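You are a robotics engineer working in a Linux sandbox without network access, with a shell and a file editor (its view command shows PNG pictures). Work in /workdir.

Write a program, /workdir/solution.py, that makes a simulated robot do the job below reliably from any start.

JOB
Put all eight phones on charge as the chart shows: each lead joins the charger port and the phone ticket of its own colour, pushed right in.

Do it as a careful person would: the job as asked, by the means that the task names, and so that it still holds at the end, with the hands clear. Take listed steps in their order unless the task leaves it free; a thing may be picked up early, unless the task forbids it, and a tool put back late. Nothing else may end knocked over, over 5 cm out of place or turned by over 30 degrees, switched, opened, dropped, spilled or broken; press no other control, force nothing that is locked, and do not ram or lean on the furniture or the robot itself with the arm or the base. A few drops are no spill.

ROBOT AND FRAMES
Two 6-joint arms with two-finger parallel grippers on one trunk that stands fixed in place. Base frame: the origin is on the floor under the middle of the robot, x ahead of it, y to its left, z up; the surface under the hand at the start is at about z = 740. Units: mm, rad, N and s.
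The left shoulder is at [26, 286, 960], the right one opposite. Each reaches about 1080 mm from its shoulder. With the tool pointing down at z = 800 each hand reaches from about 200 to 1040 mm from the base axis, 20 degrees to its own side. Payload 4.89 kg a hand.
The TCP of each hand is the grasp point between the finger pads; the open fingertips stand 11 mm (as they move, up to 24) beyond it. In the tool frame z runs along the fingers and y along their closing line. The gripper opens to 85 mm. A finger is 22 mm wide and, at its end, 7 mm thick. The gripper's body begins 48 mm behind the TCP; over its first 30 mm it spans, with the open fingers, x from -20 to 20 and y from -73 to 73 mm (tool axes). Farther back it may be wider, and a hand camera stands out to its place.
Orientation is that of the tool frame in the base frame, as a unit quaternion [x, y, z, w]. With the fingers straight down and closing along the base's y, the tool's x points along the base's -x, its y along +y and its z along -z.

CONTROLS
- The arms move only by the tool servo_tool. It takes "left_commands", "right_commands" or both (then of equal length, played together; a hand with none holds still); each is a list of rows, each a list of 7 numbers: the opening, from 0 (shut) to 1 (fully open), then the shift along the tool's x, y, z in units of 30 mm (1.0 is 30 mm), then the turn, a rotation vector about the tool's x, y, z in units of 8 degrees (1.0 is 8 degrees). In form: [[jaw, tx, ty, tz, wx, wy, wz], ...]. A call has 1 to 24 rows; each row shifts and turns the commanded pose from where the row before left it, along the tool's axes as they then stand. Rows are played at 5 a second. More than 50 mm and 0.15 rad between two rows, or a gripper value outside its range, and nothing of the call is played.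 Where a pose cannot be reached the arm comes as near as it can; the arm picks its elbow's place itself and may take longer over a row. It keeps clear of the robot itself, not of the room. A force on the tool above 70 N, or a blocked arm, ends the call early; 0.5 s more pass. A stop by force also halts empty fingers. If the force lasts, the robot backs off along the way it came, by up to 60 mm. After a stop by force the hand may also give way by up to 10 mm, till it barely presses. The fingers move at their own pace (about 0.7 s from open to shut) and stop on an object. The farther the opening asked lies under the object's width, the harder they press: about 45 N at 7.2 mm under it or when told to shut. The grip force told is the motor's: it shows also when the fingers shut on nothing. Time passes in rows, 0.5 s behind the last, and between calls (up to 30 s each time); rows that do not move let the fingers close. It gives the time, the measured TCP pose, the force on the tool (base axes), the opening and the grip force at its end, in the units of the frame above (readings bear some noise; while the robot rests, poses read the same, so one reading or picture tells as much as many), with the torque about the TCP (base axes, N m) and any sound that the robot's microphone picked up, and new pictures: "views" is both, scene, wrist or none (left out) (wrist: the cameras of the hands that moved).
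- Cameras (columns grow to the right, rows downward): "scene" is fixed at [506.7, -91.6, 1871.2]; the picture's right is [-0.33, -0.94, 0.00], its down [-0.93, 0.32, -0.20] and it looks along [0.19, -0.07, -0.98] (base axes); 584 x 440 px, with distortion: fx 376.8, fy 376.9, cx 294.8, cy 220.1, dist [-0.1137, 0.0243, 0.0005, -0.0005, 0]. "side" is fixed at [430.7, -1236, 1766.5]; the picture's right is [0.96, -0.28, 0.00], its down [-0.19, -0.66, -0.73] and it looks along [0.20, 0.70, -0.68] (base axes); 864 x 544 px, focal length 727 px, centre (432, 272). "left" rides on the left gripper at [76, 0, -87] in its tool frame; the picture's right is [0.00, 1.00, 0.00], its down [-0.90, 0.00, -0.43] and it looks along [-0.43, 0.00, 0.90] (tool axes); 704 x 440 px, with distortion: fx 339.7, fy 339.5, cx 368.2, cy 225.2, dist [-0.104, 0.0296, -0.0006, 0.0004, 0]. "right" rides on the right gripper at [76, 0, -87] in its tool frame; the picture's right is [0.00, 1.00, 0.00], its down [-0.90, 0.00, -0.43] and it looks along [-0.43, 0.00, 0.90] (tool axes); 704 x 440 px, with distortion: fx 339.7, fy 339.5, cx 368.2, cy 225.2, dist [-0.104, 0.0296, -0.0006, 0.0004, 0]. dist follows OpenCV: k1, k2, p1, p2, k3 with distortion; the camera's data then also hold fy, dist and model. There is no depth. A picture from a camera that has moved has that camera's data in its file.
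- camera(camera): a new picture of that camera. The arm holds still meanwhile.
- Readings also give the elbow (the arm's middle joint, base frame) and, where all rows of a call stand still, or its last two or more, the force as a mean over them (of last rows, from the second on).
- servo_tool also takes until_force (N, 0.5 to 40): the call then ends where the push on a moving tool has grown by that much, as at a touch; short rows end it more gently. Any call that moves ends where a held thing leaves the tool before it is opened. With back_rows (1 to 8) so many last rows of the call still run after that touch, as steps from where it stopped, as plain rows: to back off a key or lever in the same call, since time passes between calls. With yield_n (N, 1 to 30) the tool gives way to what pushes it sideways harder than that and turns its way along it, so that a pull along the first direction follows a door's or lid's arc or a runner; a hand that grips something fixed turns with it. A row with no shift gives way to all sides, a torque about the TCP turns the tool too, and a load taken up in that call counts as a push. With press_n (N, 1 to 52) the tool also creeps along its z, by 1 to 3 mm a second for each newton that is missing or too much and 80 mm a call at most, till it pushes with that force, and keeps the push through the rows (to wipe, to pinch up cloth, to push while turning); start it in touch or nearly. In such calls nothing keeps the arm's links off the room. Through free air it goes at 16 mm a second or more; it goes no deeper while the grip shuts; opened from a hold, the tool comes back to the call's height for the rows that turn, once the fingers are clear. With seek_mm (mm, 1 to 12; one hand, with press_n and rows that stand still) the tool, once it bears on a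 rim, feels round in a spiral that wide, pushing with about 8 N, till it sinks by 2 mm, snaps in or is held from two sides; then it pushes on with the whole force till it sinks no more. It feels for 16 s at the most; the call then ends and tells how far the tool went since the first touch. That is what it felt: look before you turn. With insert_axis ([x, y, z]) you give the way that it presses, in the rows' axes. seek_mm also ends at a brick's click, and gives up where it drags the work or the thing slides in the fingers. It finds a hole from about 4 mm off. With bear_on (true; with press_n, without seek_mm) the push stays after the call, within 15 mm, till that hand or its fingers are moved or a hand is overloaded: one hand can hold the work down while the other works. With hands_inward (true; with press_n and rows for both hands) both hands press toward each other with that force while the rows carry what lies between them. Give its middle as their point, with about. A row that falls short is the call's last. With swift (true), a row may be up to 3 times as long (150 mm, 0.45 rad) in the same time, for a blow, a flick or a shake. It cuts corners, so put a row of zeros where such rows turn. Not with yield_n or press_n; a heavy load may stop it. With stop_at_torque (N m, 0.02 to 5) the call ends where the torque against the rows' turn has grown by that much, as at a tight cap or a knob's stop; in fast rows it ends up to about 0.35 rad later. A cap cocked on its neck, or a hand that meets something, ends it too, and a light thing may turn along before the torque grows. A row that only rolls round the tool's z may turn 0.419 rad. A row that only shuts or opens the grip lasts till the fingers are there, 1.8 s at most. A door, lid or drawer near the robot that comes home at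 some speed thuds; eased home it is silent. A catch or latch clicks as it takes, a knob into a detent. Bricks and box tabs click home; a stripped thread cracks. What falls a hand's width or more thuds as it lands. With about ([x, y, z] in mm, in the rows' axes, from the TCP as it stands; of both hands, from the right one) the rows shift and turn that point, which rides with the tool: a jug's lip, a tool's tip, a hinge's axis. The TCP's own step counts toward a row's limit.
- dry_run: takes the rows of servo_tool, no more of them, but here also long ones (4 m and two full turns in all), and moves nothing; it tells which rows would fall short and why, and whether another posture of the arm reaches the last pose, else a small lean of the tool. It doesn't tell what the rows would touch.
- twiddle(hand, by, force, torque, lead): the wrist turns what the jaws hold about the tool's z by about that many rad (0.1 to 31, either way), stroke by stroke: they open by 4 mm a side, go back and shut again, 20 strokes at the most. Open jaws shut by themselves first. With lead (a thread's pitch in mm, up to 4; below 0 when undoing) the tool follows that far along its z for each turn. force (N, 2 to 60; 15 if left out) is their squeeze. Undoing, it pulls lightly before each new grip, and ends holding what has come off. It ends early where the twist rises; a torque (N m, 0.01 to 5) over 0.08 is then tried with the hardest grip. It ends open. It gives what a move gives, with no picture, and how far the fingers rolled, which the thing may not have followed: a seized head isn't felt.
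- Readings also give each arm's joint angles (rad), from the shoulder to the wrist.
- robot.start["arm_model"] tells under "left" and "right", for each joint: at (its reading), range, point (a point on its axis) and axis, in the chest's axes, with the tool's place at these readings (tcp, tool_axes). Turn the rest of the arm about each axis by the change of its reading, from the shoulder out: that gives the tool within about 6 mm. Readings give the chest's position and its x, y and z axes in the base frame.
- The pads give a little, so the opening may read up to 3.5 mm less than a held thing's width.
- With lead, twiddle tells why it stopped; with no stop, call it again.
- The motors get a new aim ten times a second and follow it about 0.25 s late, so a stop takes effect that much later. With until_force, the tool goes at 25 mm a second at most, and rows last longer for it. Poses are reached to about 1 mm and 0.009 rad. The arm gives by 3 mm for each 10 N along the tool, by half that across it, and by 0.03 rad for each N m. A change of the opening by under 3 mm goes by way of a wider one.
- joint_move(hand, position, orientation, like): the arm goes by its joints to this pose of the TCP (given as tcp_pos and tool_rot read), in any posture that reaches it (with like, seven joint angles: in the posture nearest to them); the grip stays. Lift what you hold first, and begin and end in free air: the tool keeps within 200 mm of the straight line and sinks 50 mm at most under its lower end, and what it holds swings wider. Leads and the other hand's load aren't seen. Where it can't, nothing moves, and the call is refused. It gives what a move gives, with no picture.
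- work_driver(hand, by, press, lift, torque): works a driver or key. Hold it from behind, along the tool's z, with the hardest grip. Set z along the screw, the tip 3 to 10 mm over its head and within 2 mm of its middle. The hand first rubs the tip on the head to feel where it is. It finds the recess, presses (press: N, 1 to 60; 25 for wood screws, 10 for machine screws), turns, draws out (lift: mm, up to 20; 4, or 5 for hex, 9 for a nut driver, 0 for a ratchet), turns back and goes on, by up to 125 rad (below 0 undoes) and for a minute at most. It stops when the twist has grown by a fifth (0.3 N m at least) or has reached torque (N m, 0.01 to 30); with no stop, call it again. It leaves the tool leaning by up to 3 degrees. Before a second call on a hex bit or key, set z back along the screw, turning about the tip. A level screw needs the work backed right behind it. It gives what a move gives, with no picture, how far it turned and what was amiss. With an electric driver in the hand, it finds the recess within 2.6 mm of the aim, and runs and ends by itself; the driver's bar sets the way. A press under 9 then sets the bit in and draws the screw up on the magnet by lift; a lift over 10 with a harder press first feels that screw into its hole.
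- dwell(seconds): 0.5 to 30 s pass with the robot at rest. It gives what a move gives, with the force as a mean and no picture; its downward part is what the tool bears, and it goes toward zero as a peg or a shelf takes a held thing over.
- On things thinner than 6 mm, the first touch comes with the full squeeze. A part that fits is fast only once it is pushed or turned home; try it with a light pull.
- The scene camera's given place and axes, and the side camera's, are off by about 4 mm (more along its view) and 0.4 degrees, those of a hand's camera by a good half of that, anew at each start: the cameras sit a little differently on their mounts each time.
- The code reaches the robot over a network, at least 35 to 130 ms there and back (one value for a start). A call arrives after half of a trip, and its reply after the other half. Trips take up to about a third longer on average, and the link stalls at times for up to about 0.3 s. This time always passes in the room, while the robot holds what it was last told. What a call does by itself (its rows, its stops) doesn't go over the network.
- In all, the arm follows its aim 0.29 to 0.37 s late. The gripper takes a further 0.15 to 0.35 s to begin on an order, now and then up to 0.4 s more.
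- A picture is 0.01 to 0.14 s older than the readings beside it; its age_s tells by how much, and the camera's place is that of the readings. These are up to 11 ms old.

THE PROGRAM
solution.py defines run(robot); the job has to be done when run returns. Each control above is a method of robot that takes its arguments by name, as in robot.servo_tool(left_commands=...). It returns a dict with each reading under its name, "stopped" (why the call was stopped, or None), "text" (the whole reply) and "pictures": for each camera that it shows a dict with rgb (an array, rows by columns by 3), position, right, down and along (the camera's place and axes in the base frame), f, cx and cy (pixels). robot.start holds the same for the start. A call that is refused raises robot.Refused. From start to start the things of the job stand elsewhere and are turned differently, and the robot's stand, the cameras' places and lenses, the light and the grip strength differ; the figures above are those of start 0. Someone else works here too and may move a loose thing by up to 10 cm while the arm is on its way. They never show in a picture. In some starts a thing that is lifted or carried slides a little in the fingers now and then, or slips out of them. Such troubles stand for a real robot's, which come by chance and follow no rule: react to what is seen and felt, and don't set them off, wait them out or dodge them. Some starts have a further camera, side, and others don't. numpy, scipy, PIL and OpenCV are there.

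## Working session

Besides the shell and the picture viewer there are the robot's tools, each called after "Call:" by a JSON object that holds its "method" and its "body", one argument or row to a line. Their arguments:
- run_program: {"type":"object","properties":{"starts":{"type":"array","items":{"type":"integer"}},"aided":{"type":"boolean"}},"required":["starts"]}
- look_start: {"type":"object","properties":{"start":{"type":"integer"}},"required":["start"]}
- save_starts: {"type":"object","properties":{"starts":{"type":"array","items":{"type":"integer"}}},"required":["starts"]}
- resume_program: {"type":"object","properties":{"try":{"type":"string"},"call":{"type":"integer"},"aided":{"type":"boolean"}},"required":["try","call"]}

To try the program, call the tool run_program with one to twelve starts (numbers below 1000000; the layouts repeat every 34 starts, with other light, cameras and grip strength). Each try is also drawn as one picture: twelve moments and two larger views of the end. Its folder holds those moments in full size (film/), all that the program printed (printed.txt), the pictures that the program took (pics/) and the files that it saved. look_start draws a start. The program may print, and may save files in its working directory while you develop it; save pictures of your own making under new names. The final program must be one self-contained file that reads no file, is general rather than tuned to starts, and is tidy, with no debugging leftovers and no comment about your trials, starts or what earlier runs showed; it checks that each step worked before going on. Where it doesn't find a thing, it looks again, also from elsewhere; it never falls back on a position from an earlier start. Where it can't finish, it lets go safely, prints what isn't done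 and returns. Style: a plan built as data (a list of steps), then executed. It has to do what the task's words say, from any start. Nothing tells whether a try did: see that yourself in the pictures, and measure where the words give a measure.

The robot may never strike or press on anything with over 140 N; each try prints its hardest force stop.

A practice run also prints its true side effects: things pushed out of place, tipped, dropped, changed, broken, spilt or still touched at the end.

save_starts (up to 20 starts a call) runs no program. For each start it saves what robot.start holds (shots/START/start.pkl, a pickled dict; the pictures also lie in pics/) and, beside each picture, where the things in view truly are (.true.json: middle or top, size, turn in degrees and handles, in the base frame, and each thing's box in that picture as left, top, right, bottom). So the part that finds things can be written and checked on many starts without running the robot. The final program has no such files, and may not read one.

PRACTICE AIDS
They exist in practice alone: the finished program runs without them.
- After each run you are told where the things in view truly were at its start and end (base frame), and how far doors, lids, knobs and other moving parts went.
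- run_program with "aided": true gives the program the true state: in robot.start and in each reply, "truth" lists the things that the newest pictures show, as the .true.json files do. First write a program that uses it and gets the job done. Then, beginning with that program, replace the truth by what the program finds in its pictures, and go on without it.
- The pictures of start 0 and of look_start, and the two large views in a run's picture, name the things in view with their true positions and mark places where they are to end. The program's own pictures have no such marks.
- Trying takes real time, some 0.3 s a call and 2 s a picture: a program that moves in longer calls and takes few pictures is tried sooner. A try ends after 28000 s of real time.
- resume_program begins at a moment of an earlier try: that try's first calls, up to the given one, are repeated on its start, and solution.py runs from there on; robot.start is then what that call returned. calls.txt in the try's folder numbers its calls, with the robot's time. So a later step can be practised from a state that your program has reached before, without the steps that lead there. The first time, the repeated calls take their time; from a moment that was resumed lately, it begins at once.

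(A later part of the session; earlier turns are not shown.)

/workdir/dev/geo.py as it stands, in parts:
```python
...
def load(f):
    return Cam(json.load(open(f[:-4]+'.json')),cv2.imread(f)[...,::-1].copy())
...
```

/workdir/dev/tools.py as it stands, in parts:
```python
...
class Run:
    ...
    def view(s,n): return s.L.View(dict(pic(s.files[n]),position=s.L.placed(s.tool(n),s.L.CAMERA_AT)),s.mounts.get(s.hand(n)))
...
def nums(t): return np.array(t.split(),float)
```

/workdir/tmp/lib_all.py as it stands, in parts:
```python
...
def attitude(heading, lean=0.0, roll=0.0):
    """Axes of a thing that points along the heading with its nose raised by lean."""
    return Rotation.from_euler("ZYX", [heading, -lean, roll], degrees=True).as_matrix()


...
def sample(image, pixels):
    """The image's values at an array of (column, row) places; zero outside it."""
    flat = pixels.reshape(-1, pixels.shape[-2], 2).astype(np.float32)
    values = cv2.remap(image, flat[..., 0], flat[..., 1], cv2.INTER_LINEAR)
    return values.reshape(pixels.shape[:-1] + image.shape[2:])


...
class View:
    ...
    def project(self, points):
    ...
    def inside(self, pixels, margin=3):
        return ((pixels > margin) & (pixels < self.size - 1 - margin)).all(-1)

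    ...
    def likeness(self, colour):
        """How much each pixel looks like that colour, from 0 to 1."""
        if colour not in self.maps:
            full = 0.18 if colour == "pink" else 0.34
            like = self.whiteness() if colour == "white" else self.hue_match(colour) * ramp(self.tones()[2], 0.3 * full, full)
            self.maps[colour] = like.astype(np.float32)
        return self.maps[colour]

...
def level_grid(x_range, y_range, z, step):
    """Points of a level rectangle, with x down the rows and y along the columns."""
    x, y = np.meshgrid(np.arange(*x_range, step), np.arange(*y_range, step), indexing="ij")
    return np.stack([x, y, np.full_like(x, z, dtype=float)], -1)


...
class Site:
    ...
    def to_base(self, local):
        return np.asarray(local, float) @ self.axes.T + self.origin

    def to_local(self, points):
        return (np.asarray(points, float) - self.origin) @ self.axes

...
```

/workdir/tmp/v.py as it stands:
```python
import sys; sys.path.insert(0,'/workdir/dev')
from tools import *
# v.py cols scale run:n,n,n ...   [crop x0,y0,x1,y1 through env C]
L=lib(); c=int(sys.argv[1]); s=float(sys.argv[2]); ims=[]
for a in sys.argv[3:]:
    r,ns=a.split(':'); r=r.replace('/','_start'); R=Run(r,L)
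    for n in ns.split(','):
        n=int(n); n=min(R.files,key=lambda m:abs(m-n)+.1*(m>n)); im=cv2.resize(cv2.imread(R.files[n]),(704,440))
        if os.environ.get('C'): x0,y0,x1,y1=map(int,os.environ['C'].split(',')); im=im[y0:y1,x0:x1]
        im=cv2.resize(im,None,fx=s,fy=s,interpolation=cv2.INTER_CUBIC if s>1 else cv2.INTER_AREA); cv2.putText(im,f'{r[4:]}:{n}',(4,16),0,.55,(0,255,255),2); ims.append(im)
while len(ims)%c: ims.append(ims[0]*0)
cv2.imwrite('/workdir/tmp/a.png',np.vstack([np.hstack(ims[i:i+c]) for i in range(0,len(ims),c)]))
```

View /workdir/tmp/a.png

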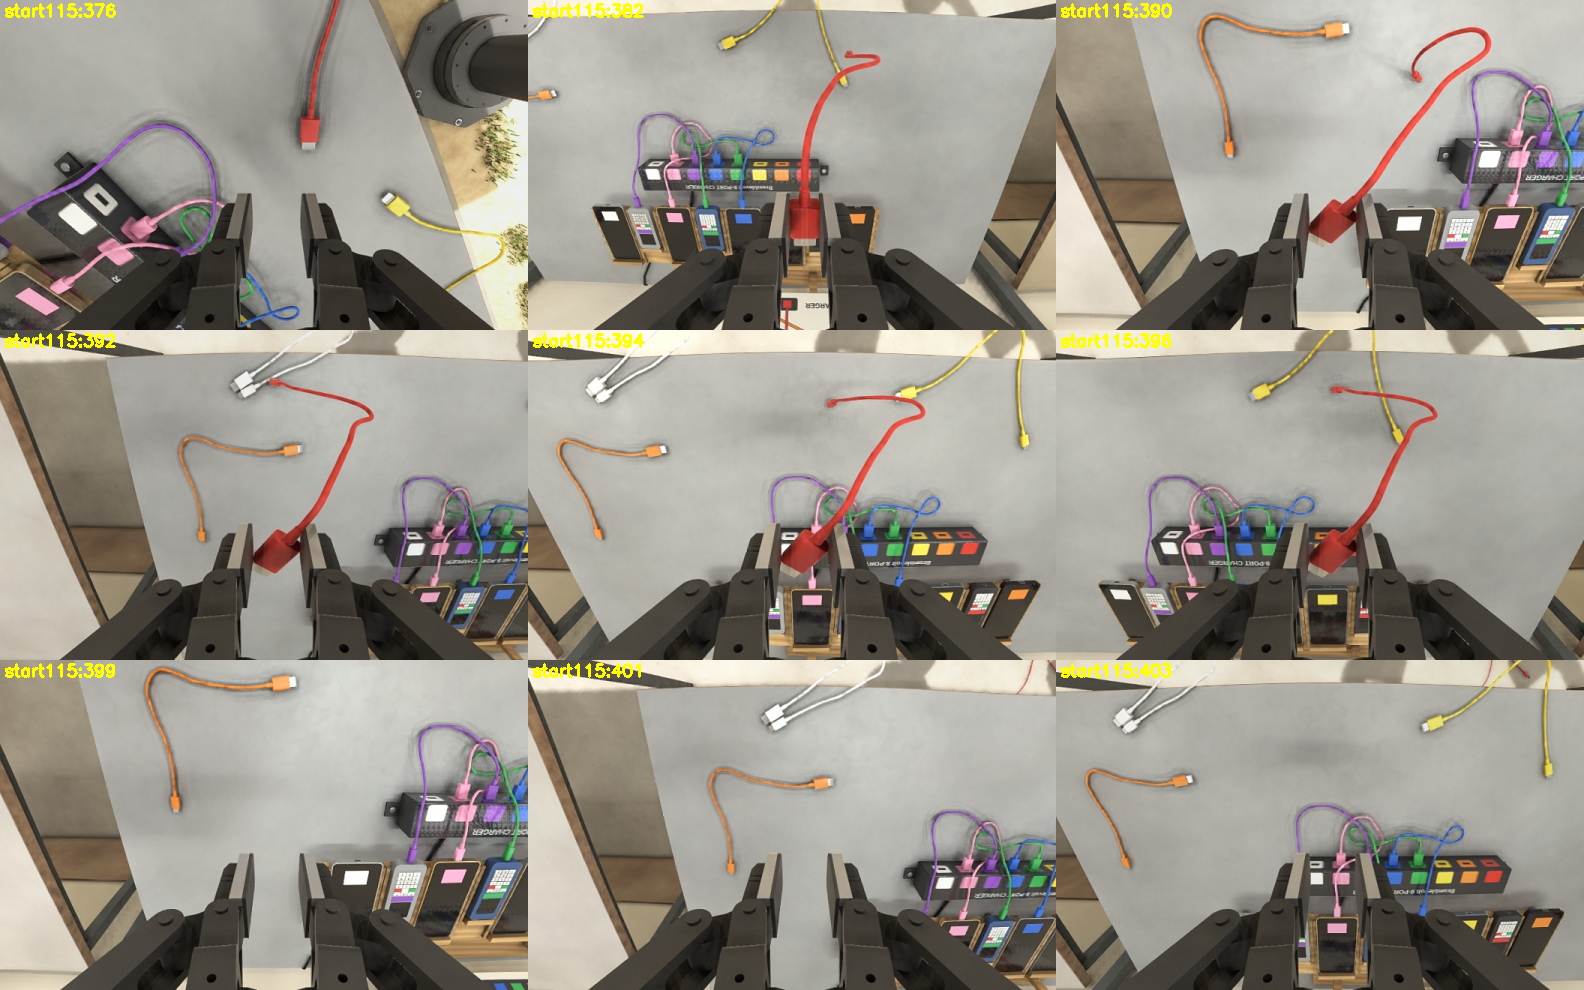

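```bash
cd /workdir && A=1 R=56,110 python tmp/tr.py 023/115; R=400,2000 python tmp/tr.py 023/115 | grep -v "sight.*None" | head -90; python tmp/v.py 3 0.75 023/115:104,106,167,169,181,201,203,311,313
```

```text
##### runs/023_start115
p56 == set_aside purple charger
p60 sight right [-214 89 4 93 0 0] 0.96 -> [-214 91 4 93 0 0] 0.99
p60 grip right [-213 73 24 93 0 0] 26.00 0.00
p60 width 16.30 
p60 taken 16.30 [0 0 0] [-216 76 23 93 0 0]
p60 place [-235 570 105] 11.99
p60 == survey_leads
p82 == set_aside yellow charger
p86 sight right [-53 -221 4 -63 0 0] 0.92 -> [-54 -221 4 -62 0 0] 0.96
p86 grip right [-62 -205 24 -62 0 0] 26.00 0.00
p86 width 16.00 
p86 taken 16.00 [0 0 0] [-62 -205 24 -62 0 0]
p86 place [-235 10 -105] 66.42
p86 == survey_leads
p108 == plug_in pink charger
p112 sight right [-187 -82 4 -109 0 -1] 0.90 -> [-189 -82 4 -111 0 0] 0.97
p112 grip right [-182 -66 24 -111 0 0] 26.00 0.00
p112 width 16.10 
p112 taken 16.10 [0 0 0] [-181 -62 23 -111 0 0]
p118 landing [-234 -49] 4.36 side 1.00 aside 0.00
p121 hold [0 0 0] [0 1 0] 0.69
      push -0.76S
##### runs/023_start115
p409 == plug_in yellow charger
p413 sight right [-227 15 4 -64 0 2] 0.86 -> [-228 15 4 -66 0 0] 0.79
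p413 rival [-225 16 3 -61 0 0] 0.57
p413 grip right [-235 31 24 -66 0 0] 21.00 682.19
p413 TROUBLE other leads crowd the plug
ok: p413:surv p425:free-yel p431:surv
p454 == plug_in white charger
p458 sight right [-242 -456 4 -58 0 -1] 0.90 -> [-242 -456 4 -57 0 0] 0.75
p458 rival [-229 -449 5 -62 0 -40] 0.71
p458 grip right [-252 -440 24 -57 0 0] 21.00 429.79
p458 TROUBLE other leads crowd the plug
ok: p458:surv p470:yel-cha p487:yel-pho p509:ora-cha
p534 == plug_in orange phone
p545 sight left [-220 -47 3 -104 0 1] 0.89 -> [-220 -45 6 -100 1 46] 0.52
p545 grip left [-225 -24 28 -100 1 20] 17.00 167.56
p545 TROUBLE other leads crowd the plug
ok: p545:surv
p558 == land_again orange
p558 width 16.00 
p558 HEARD pop
p566 landing [-156 -73] 10.96 side -1.00 aside -9.00
p569 hold [1 0 0] [0 5 0] 0.77
      push -0.77S
ok: p573:ora-pho
p595 == plug_in red charger
p623 TROUBLE the plug wasn't found
ok: p623:insp p635:surv
p647 == plug_in white charger
p651 sight right [-242 -456 4 -59 0 -2] 0.89 -> [-243 -457 4 -59 0 0] 0.72
p651 rival [-229 -450 3 -63 0 0] 0.75
p651 grip right [-252 -442 24 -59 0 0] 21.00 370.29
p651 TROUBLE other leads crowd the plug
ok: p651:surv
p663 == free_lead red
p670 TROUBLE the cable can't be pinched
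ok: p670:surv p683:free-whi p689:surv p711:whi-cha
p730 == plug_in white phone
p744 sight right [-229 -88 3 132 0 0] 0.46 -> [-227 -85 7 126 3 93] 0.82
p744 grip left [-230 -81 25 118 3 1] 19.82 0.00
p744 width 7.20 
p744 taken 7.20 [-1 0 0] [-230 -82 24 117 3 0]
p755 meet [2 0 0 0 0 0] True
p755 width 
p762 hold [-1 0 0] [0 -2 0] 0.47
      push 3.24 1.71
p766 TROUBLE the plug didn't click
ok: p766:surv
p783 == press_home white phone
p783 width 0.30 
p783 TROUBLE the plug has left its socket
ok: p783:surv p800:whi-pho
p827 == plug_in red charger
p855 TROUBLE the plug wasn't found
ok: p855:surv
p867 == free_lead red
p874 TROUBLE the cable can't be pinched
ok: p874:surv
p887 == plug_in red charger
p911 TROUBLE the plug wasn't found
ok: p911:surv
p923 == free_lead red
p930 TROUBLE the cable can't be pinched
ok: p930:surv p945:park
```

View /workdir/tmp/a.png

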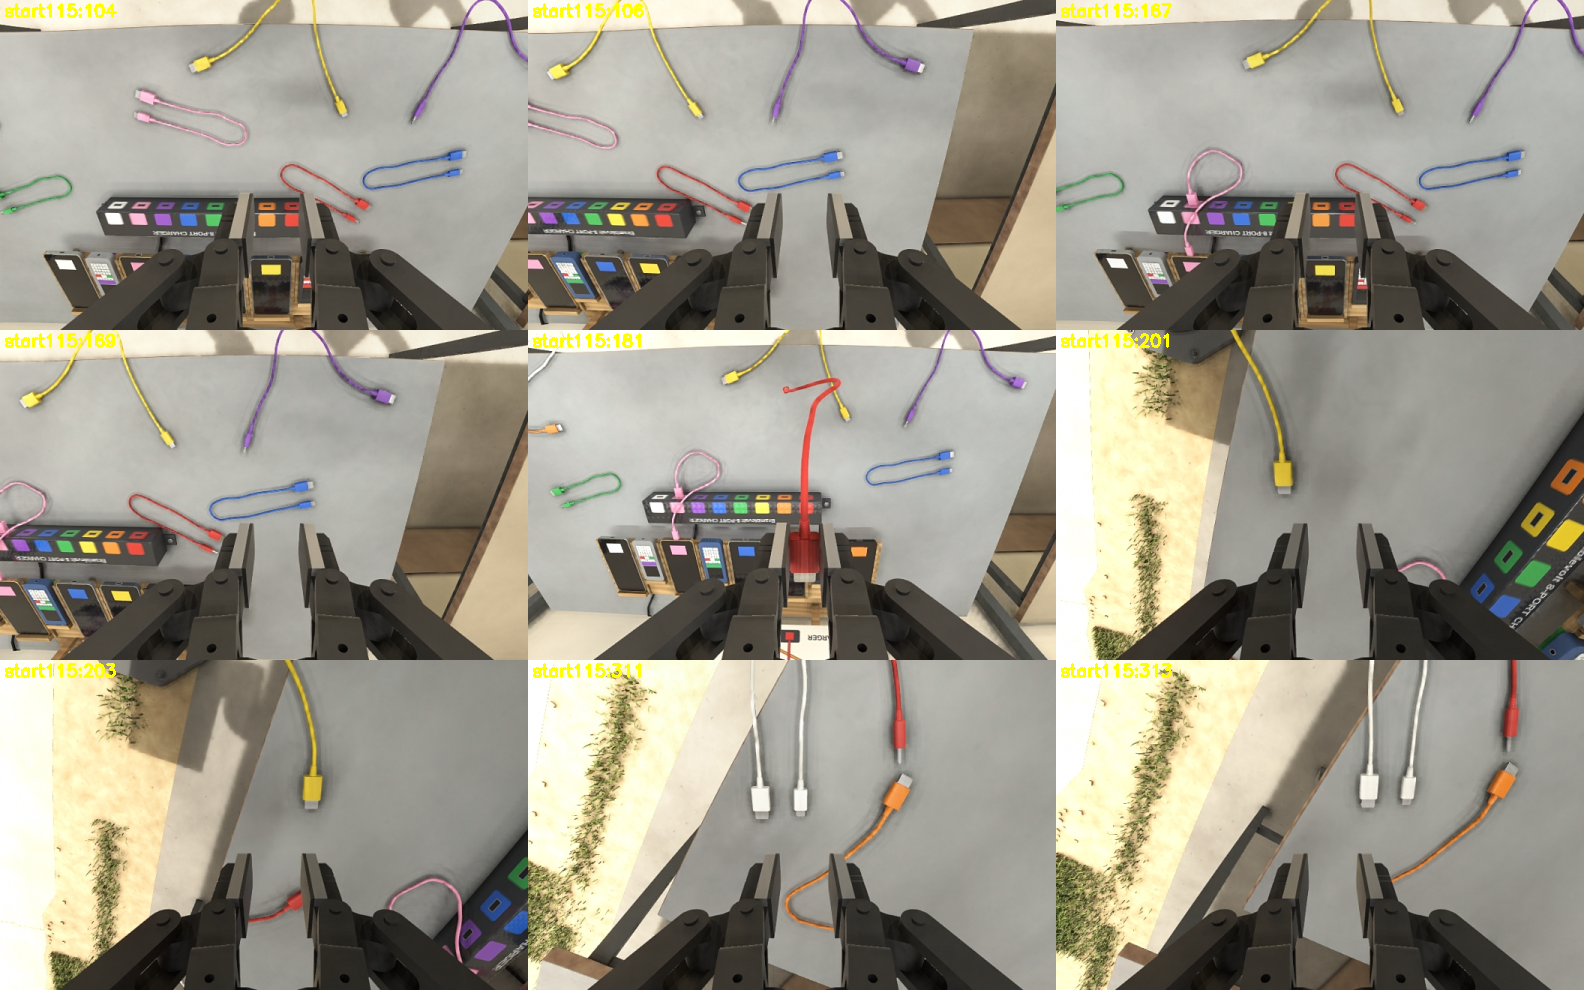

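```bash
cd /workdir && python tmp/tr.py 023/130 | grep -v "rival\|width\|^p[0-9]* taken" | cut -c1-125; grep -a " phone \| site " runs/023_start130/log.txt | grep -av "==" | head -20 | cut -c1-170
```

```text
##### runs/023_start130
ok: p0:loca
p0 == measure_sockets
p18 TROUBLE the pink phone wasn't found
ok: p18:loca p26:meas p44:surv p57:set_-ora-cha p62:surv p85:red-cha
p126 == plug_in red phone
p136 sight right [-195 -5 4 -106 0 -3] 0.85 -> [-195 -5 4 -103 -24 0] 0.74
p136 grip right [-192 7 29 -103 -6 0] 19.00 10.36
p136 TROUBLE the fingers shut to 12 mm
ok: p136:surv
p154 == land_again red
p154 HEARD pop
p163 landing [-156 343] 51.05 side -1.00 aside 0.00
p166 hold [1 0 -2] [0 0 0] 0.81
      push 0.73S
p171 == plug_in red phone
p181 sight right [-217 306 4 100 0 -3] 0.88 -> [-217 307 4 98 0 0] 0.86
p181 grip right [-213 286 26 98 12 0] 14.00 166.96
p181 TROUBLE other leads crowd the plug
ok: p181:insp p193:surv
p206 == land_again red
p206 HEARD pop
p215 landing [-174 10] 92.41 side -1.00 aside 0.00
p218 hold [0 0 -2] [0 0 0] 0.80
      push -0.73S
ok: p222:red-pho
p244 == plug_in yellow charger
p252 sight right [-135 -83 4 -116 0 0] 0.91 -> [-135 -83 4 -120 0 0] 0.81
p252 grip right [-127 -67 24 -120 0 0] 26.00 0.00
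p258 place [-235 -470 -105] 39.59
p258 TROUBLE the white lead lies where its loop will be
ok: p258:insp p276:surv
p289 == plug_in green charger
p294 sight right [-70 -367 4 -114 0 0] 0.96 -> [-70 -368 4 -114 0 0] 0.95
p294 grip right [-64 -352 24 -114 0 0] 23.50 35.26
p300 place [25 -510 15] 54.11
p300 TROUBLE the white lead lies where its loop will be
ok: p300:surv p319:blu-cha p337:blu-pho
p357 == plug_in orange charger
p365 sight right [28 -437 4 -8 0 0] 0.93 -> [27 -437 4 -8 -9 -2] 0.85
p365 grip right [10 -434 24 -8 0 -1] 26.00 0.00
p365 place [45 -390 30] 16.86
p383 sight right [47 -399 4 -10 0 0] 0.97 -> [47 -399 4 -11 -10 -3] 0.86
p383 grip right [31 -395 25 -10 0 -1] 26.00 0.00
p383 place [45 -390 30] 16.97
p399 sight right [48 -400 4 -7 0 0] 0.98 -> [48 -400 4 -7 0 0] 0.91
p399 grip right [31 -398 24 -7 0 0] 26.00 0.00
p405 place [45 -390 30] 16.45
p405 TROUBLE the white lead lies where its loop will be
ok: p405:surv
p424 == plug_in orange charger
p429 sight right [50 -396 4 -7 0 0] 0.96 -> [49 -397 4 -7 -11 -2] 0.88
p429 grip right [32 -394 25 -7 0 -1] 26.00 0.00
p429 place [-235 570 105] 17.00
p446 sight left [-227 573 4 72 -1 0] 0.92 -> [-228 572 4 70 -11 2] 0.88
p446 grip left [-234 556 25 70 0 1] 26.00 0.00
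p446 place [-235 570 105] 13.14
p462 sight left [-230 571 4 81 0 0] 0.91 -> [-231 570 4 79 -11 -1] 0.87
p462 grip left [-234 553 25 80 0 0] 26.00 0.00
p462 place [-235 570 105] 12.66
p478 sight left [-231 571 4 87 0 0] 0.90 -> [-232 570 4 85 -10 2] 0.88
p478 grip left [-232 553 25 85 0 1] 26.00 0.00
p478 place [-235 570 105] 12.40
p478 TROUBLE no arm gets the plug to its socket
ok: p478:surv
p501 == plug_in yellow charger
p505 sight right [-226 -467 4 -63 -1 3] 0.89 -> [-226 -467 4 -65 -9 2] 0.81
p505 grip right [-233 -451 24 -65 0 1] 26.00 0.00
p511 place [25 -370 0] 7.55
p511 TROUBLE the white lead lies where its loop will be
ok: p511:surv p530:whi-cha p553:whi-pho p577:pin-cha p605:pin-pho p626:pur-cha p649:pur-pho p671:gre-cha p698:gre-pho
p719 == plug_in orange charger
p727 sight right [-230 573 4 81 0 -2] 0.97 -> [-230 572 4 81 -7 0] 0.87
p727 grip left [-233 554 24 81 0 0] 26.00 0.00
p727 place [-235 570 105] 12.59
p744 sight left [-230 573 4 81 0 0] 0.92 -> [-231 572 4 78 -15 3] 0.87
p744 grip left [-234 555 26 78 0 1] 26.00 0.00
p744 place [-235 570 105] 12.75
p760 sight left [-230 573 4 82 0 0] 0.90 -> [-231 571 4 81 -12 -2] 0.88
p760 grip left [-233 554 25 81 0 -1] 26.00 0.00
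p760 place [-235 570 105] 12.60
p776 sight left [-230 573 4 84 0 0] 0.88 -> [-231 571 4 82 -17 5] 0.84
p776 grip left [-232 555 27 81 0 2] 26.00 0.00
p776 place [-235 570 105] 12.55
p776 TROUBLE no arm gets the plug to its socket
ok: p776:surv p799:free-ora
p806 == survey_leads
p806 HEARD thud
p829 == plug_in orange charger
p834 sight left [-209 567 4 78 0 1] 0.96 -> [-209 565 4 77 -17 -3] 0.87
p834 grip left [-213 549 27 77 0 -1] 26.00 0.00
p834 place [-235 570 105] 12.74
p850 sight left [-232 573 4 87 0 0] 0.89 -> [-233 571 4 84 -16 3] 0.85
p850 grip left [-234 555 26 84 0 1] 26.00 0.00
p850 place [-235 570 105] 12.44
p866 sight left [-227 573 4 71 -1 0] 0.92 -> [-228 572 3 68 -12 0] 0.88
p866 grip left [-234 556 25 68 0 0] 26.00 0.00
p866 place [-235 570 105] 13.22
p883 sight right [-231 572 4 87 0 0] 0.87 -> [-231 571 4 83 -11 -3] 0.79
p883 grip left [-234 554 25 83 0 -1] 26.00 0.13
p883 place [-235 570 105] 12.48
p883 TROUBLE no arm gets the plug to its socket
ok: p883:surv p907:free-ora p914:surv
p937 == plug_in orange charger
p942 sight left [-223 576 4 88 0 1] 0.96 -> [-224 574 3 88 -15 0] 0.87
p942 grip left [-224 557 26 88 0 0] 26.00 0.00
p942 place [-235 570 105] 12.24
p958 sight left [-232 572 4 87 0 0] 0.91 -> [-233 571 4 85 -15 1] 0.88
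p958 grip left [-234 554 26 84 0 0] 26.00 0.00
p958 place [-235 570 105] 12.41
p974 sight left [-233 573 4 90 0 0] 0.91 -> [-234 572 4 87 -16 -1] 0.88
p974 grip left [-235 555 26 87 0 0] 26.00 0.00
p974 place [-235 570 105] 12.25
p990 sight left [-227 571 4 67 -1 0] 0.92 -> [-228 570 4 64 -17 -1] 0.85
p990 grip left [-235 555 26 64 0 0] 26.00 0.00
p990 place [-235 570 105] 13.42
p990 TROUBLE no arm gets the plug to its socket
ok: p990:surv p1013:yel-cha p1031:yel-pho
p1051 == plug_in orange charger
p1059 sight right [-234 573 4 89 0 1] 0.96 -> [-233 571 4 88 -12 -4] 0.71
p1059 grip left [-235 554 25 88 0 -2] 26.00 0.71
p1059 place [-235 570 105] 12.24
p1076 sight left [-234 571 4 93 0 0] 0.91 -> [-234 570 4 91 -16 2] 0.87
p1076 grip left [-234 553 26 90 0 1] 26.00 0.00
p1076 TROUBLE something is in the fingers' way
ok: p1076:surv p1092:free-ora p1099:surv
p1122 == plug_in orange charger
p1127 sight left [-227 583 4 99 0 1] 0.94 -> [-227 580 6 98 -18 7] 0.87
p1127 grip left [-224 564 29 96 0 3] 26.00 0.00
p1127 place [-235 570 105] 11.82
p1143 sight left [-233 573 4 86 0 0] 0.89 -> [-234 572 3 83 -15 0] 0.87
p1143 grip left [-235 555 26 83 0 0] 26.00 0.00
p1143 place [-235 570 105] 12.49
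p1160 sight right [-235 572 4 90 0 0] 0.91 -> [-236 572 4 90 0 0] 0.75
p1160 grip right [-236 554 24 90 0 0] 26.00 0.22
p1166 landing [-220 9] 18.00 side -1.00 aside -17.00
p1169 hold [0 0 -2] [0 -13 0] 0.86
p1169 place [25 -430 0] 8.60
p1169 TROUBLE the plug slid in the fingers
ok: p1169:surv
p1189 == plug_in orange charger
p1194 sight right [23 -431 4 -18 0 2] 0.96 -> [22 -431 4 -19 -16 4] 0.88
p1194 grip right [6 -426 27 -20 0 2] 26.00 0.00
p1194 place [25 -430 0] 9.60
p1210 sight right [26 -433 4 -23 0 -1] 0.96 -> [26 -433 4 -22 -15 2] 0.85
p1210 grip right [10 -427 26 -22 0 1] 26.00 0.00
p1210 place [25 -430 0] 9.72
p1226 sight right [26 -432 4 -19 0 -1] 0.96 -> [26 -432 4 -18 -15 -1] 0.88
p1226 grip right [10 -427 26 -18 0 0] 26.00 0.00
p1226 place [25 -430 0] 9.51
p1242 sight right [26 -431 4 -17 0 -1] 0.96 -> [25 -430 4 -16 -17 3] 0.84
p1242 grip right [9 -426 27 -16 0 1] 26.00 0.00
p1242 TROUBLE something is in the fingers' way
ok: p1242:surv p1261:park
  18 p18     27s   46r site [874.9 -279.6 771.6] -0.13 0.87 left:1.167,2.512,-4.008,-0.274,-0.510,-0.626 right:3.819,2.673,-1.679,0.020,0.312,0.247
  18 p18     27s   51r phone red [(1.3, 'round', [79.8, 194.3, 43.3])]
  18 p18     27s   52r phone orange [(1.43, 'flat', [79.8, 269.4, 40.3]), (0.37, 'round', [78.8, 4.5, 43.3])]
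  18 p18     27s   53r phone yellow [(2.35, 'flat', [79.8, 119.2, 40.3])]
  18 p18     27s   54r phone green [(1.65, 'round', [79.8, -43.8, 43.3])]
  18 p18     27s   55r phone blue [(2.62, 'flat', [79.8, 31.0, 40.3])]
  18 p18     27s   55r phone purple [(1.24, 'round', [79.7, -193.9, 43.3])]
  18 p18     27s   56r phone pink [(0.26, 'flat', [80.0, -113.4, 40.3])]
  18 p18     27s   56r TROUBLE the pink phone wasn't found
  44 p44     78s  132r site [874.8 -279.6 769.8] -0.08 0.90 left:0.503,0.665,-3.490,-0.468,-0.250,-0.616 right:3.974,1.586,-0.409,0.141,0.263,0.172
  44 p44     78s  133r phone red [(1.76, 'round', [79.8, 194.2, 43.3])]
  44 p44     78s  134r phone orange [(1.82, 'flat', [79.8, 269.3, 40.3]), (0.52, 'round', [83.4, -6.4, 43.3])]
  44 p44     78s  135r phone yellow [(2.47, 'flat', [79.8, 119.2, 40.3])]
  44 p44     78s  135r phone green [(1.64, 'round', [79.8, -44.0, 43.3])]
  44 p44     78s  135r phone blue [(2.6, 'flat', [79.8, 31.0, 40.3])]
  44 p44     78s  136r phone purple [(1.33, 'round', [79.7, -194.0, 43.3])]
  44 p44     78s  136r phone pink [(1.09, 'flat', [80.0, -118.8, 40.3])]
  44 p44     78s  138r phone white [(2.7, 'flat', [79.9, -269.2, 40.3])]
```

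```bash
cd /workdir && python tmp/v.py 3 0.75 023/130:258,281,283,300,363,365,444,446,1169; cat tmp/e20.py | head -50
```

```text
import sys,time; sys.path.insert(0,'/workdir/dev')
from tools import *
L=lib(); globals().update({k:v for k,v in vars(L).items() if not k.startswith("__")})
class Rb: pass
def mkjob(a,first=8):
    R=Run(a.replace('/','_start'),L); ns=sorted(R.files)[first:first+6]; views=[R.view(n) for n in ns]
    rb=Rb(); rb.start=pickle.load(open(f'shots/{int(a.split("/")[1])%34}/start.pkl','rb'))
    J=Job(rb); J.site=R.site; J.map=TableMap(R.site)
    PY=dict(orange=269,red=194,yellow=119,blue=31,green=-44,pink=-119,purple=-194,white=-269)
    for c in COLOURS:
        J.sockets[c,'charger']=Socket(np.array([0.,port_y(c),0]),'usb'); J.sockets[c,'phone']=Socket(np.array([80.,PY[c],SOCKET_HEIGHT[KIND[c]]]),KIND[c])
    it=iter(views+views[:2]); J.look_from=lambda *p: next(it)
    return J,R
BGR=dict(red=(0,0,255),orange=(0,140,255),yellow=(0,230,230),green=(0,190,0),blue=(255,80,0),purple=(200,0,150),pink=(200,160,255),white=(255,255,255))
def drawmap(J):
    im=np.full(J.map.grid.shape[:2]+(3,),70,np.uint8)
    for c in COLOURS: im[J.map.leads[c]>0.4]=np.array(BGR[c])*0.45+40
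    for c in COLOURS:
        p=((J.map.course(c)[:,:2]-J.map.grid[0,0,:2])/2).round().astype(int); im[p[:,0],p[:,1]]=BGR[c]
    return im
def px(J,p): q=(np.asarray(p)[...,:2]-J.map.grid[0,0,:2])/2; return np.round(q[...,::-1]).astype(np.int32)
if __name__=='__main__':
  ims=[]
  for a in sys.argv[1:]:
    J,R=mkjob(a)
    t=time.time(); J.survey_leads(); t1=time.time(); o=J.order(list(COLOURS)); t2=time.time()
    print(a,' '.join(c+'*'*s for c,s in o),'%.1f %.1f'%(t1-t,t2-t1))
    print('   blockers',{c:sorted(J.blockers(c)) for c in COLOURS if J.blockers(c)})
    print('   sighted',{c[:3]:(round(float(s.score),2),int(s.pose[5])) for (c,_),s in J.sighted.items()})
    im=drawmap(J)
    for c,s in o:
        if s and (c,'charger') in J.sighted:
            plug=J.sighted[c,'charger'].pose; arm=J.arm_to_take(plug,J.sockets[c,'charger'])
            ld=Load(arm,hold_at(0),c,'charger',plug); J.where=lambda l:np.r_[0,0,400,arm.unwound(plug)[3]]
            t=time.time(); x,y,h=J.clear_strip(ld); print('   strip',c,arm.hand,x,y,h,'%.1f'%(time.time()-t))
            cv2.polylines(im,[px(J,[x,y]+LAID*[1,J.sides[c]]@attitude(h)[:2,:2].T)],False,BGR[c],3); cv2.circle(im,tuple(px(J,[x,y])),5,(0,0,0),-1)
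    im=im[::-1,::-1].copy(); cv2.putText(im,a,(4,16),0,.6,(0,255,255),2); ims.append(im)
  while len(ims)%2: ims.append(ims[0]*0)
  cv2.imwrite('tmp/a.png',np.vstack([np.hstack(ims[i:i+2]) for i in range(0,len(ims),2)]))
```

View /workdir/tmp/a.png

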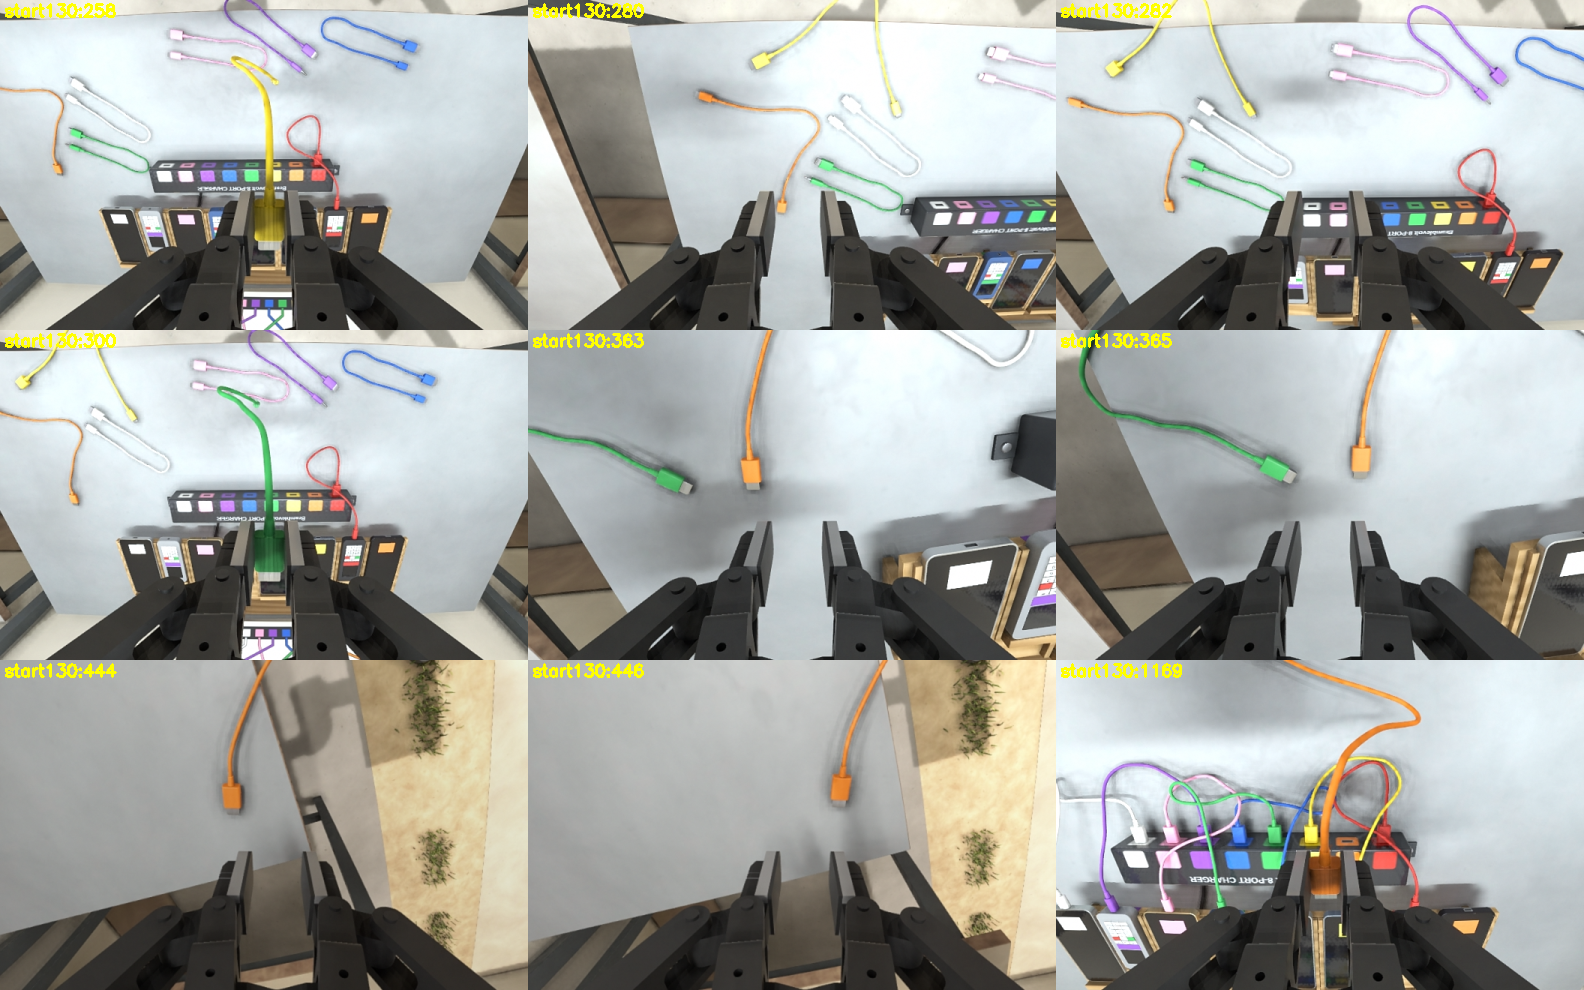

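```bash
cd /workdir && cat > tmp/e33.py <<'E'
import sys; sys.path.insert(0,'/workdir/tmp')
from e20 import *
out=[]
for d in sorted(glob.glob('runs/017_*')+glob.glob('runs/020_*')+glob.glob('runs/023_*')):
    R=Run(d,L); sides={}; pend=None; seen=set()
    for l in R.lines:
        w=l.split()
        if len(w)<5 or not w[0].isdigit(): continue
        if w[4]=='==': 
            step=w[5:]
            if step[0]!='survey_leads': pend=None
        if w[4]=='sight' and '->' in l and 'None' not in l: h0=nums(re.search(r'-> \[(.*?)\]',l)[1])
        if w[4]=='place' and step[0] in('set_aside','plug_in') and step[2]=='charger': pend=(step[1],nums(re.search(r'\[(.*?)\]',l)[1]),h0)
        if w[4]=='push' : pend=None
        if w[4]=='survey':
            for c,v in re.findall(r'(\w+):(\S+)',l): sides.setdefault(c,float(v.split(',')[-1]))
            if pend:
                c,pl,h=pend; pend=None; ns=[m for m in R.files if m<=int(w[0])][-6:]; views=[R.view(n) for n in ns]
                grid=level_grid((-320,80),(-200,200),0.,2.0); pts=R.site.to_base(np.r_[pl[:2],-27]+grid@attitude(pl[2]).T)
                best=np.full(grid.shape[:2],9.); im=np.zeros(grid.shape[:2],np.float32)
                for v in views:
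                    p=v.project(pts); sl=np.linalg.norm(pts-v.place,axis=-1); sl/=v.place[2]-R.site.table; ok=v.inside(p)&(p[...,1]<255)&(sl<best); best[ok]=sl[ok]; im[ok]=sample(v.likeness(c),p)[ok]
                if c=='white': im*=R.site.to_local(pts)[...,0]>-280
                out.append((d[5:],c,sides.get(c,0),pl,h,im,(c in seen))); seen.add(c)
    print(d,len(out),flush=True)
pickle.dump(out,open('tmp/e33.pkl','wb'))
E
python tmp/e33.py | tail -1; cat > tmp/e34.py <<'E'
import pickle,cv2,numpy as np
out=pickle.load(open('tmp/e33.pkl','rb')); ims=[]
for d,c,s,pl,h,im,again in out:
    im=im if s>=0 else im[:,::-1]
    t=cv2.cvtColor((255*im).astype(np.uint8),cv2.COLOR_GRAY2BGR); t=cv2.resize(t,(130,130),interpolation=cv2.INTER_AREA); t=cv2.add(t,t)
    cv2.line(t,(65,0),(65,129),(90,60,0)); t[:,0]=t[0]=120
    cv2.putText(t,f'{d[:3]}/{d[9:]} {c[:3]}{"*"*again}',(2,115),0,.36,(0,255,255),1); cv2.putText(t,f's{s:+.0f} h{h[3]:.0f}>{pl[2]:.0f} r{h[5]:.0f}',(2,127),0,.33,(0,255,0),1); ims.append(t)
while len(ims)%12: ims.append(ims[0]*0)
cv2.imwrite('tmp/a.png',np.vstack([np.hstack(ims[i:i+12]) for i in range(0,len(ims),12)]))
E
python tmp/e34.py
```

```text
runs/023_start78 109
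```

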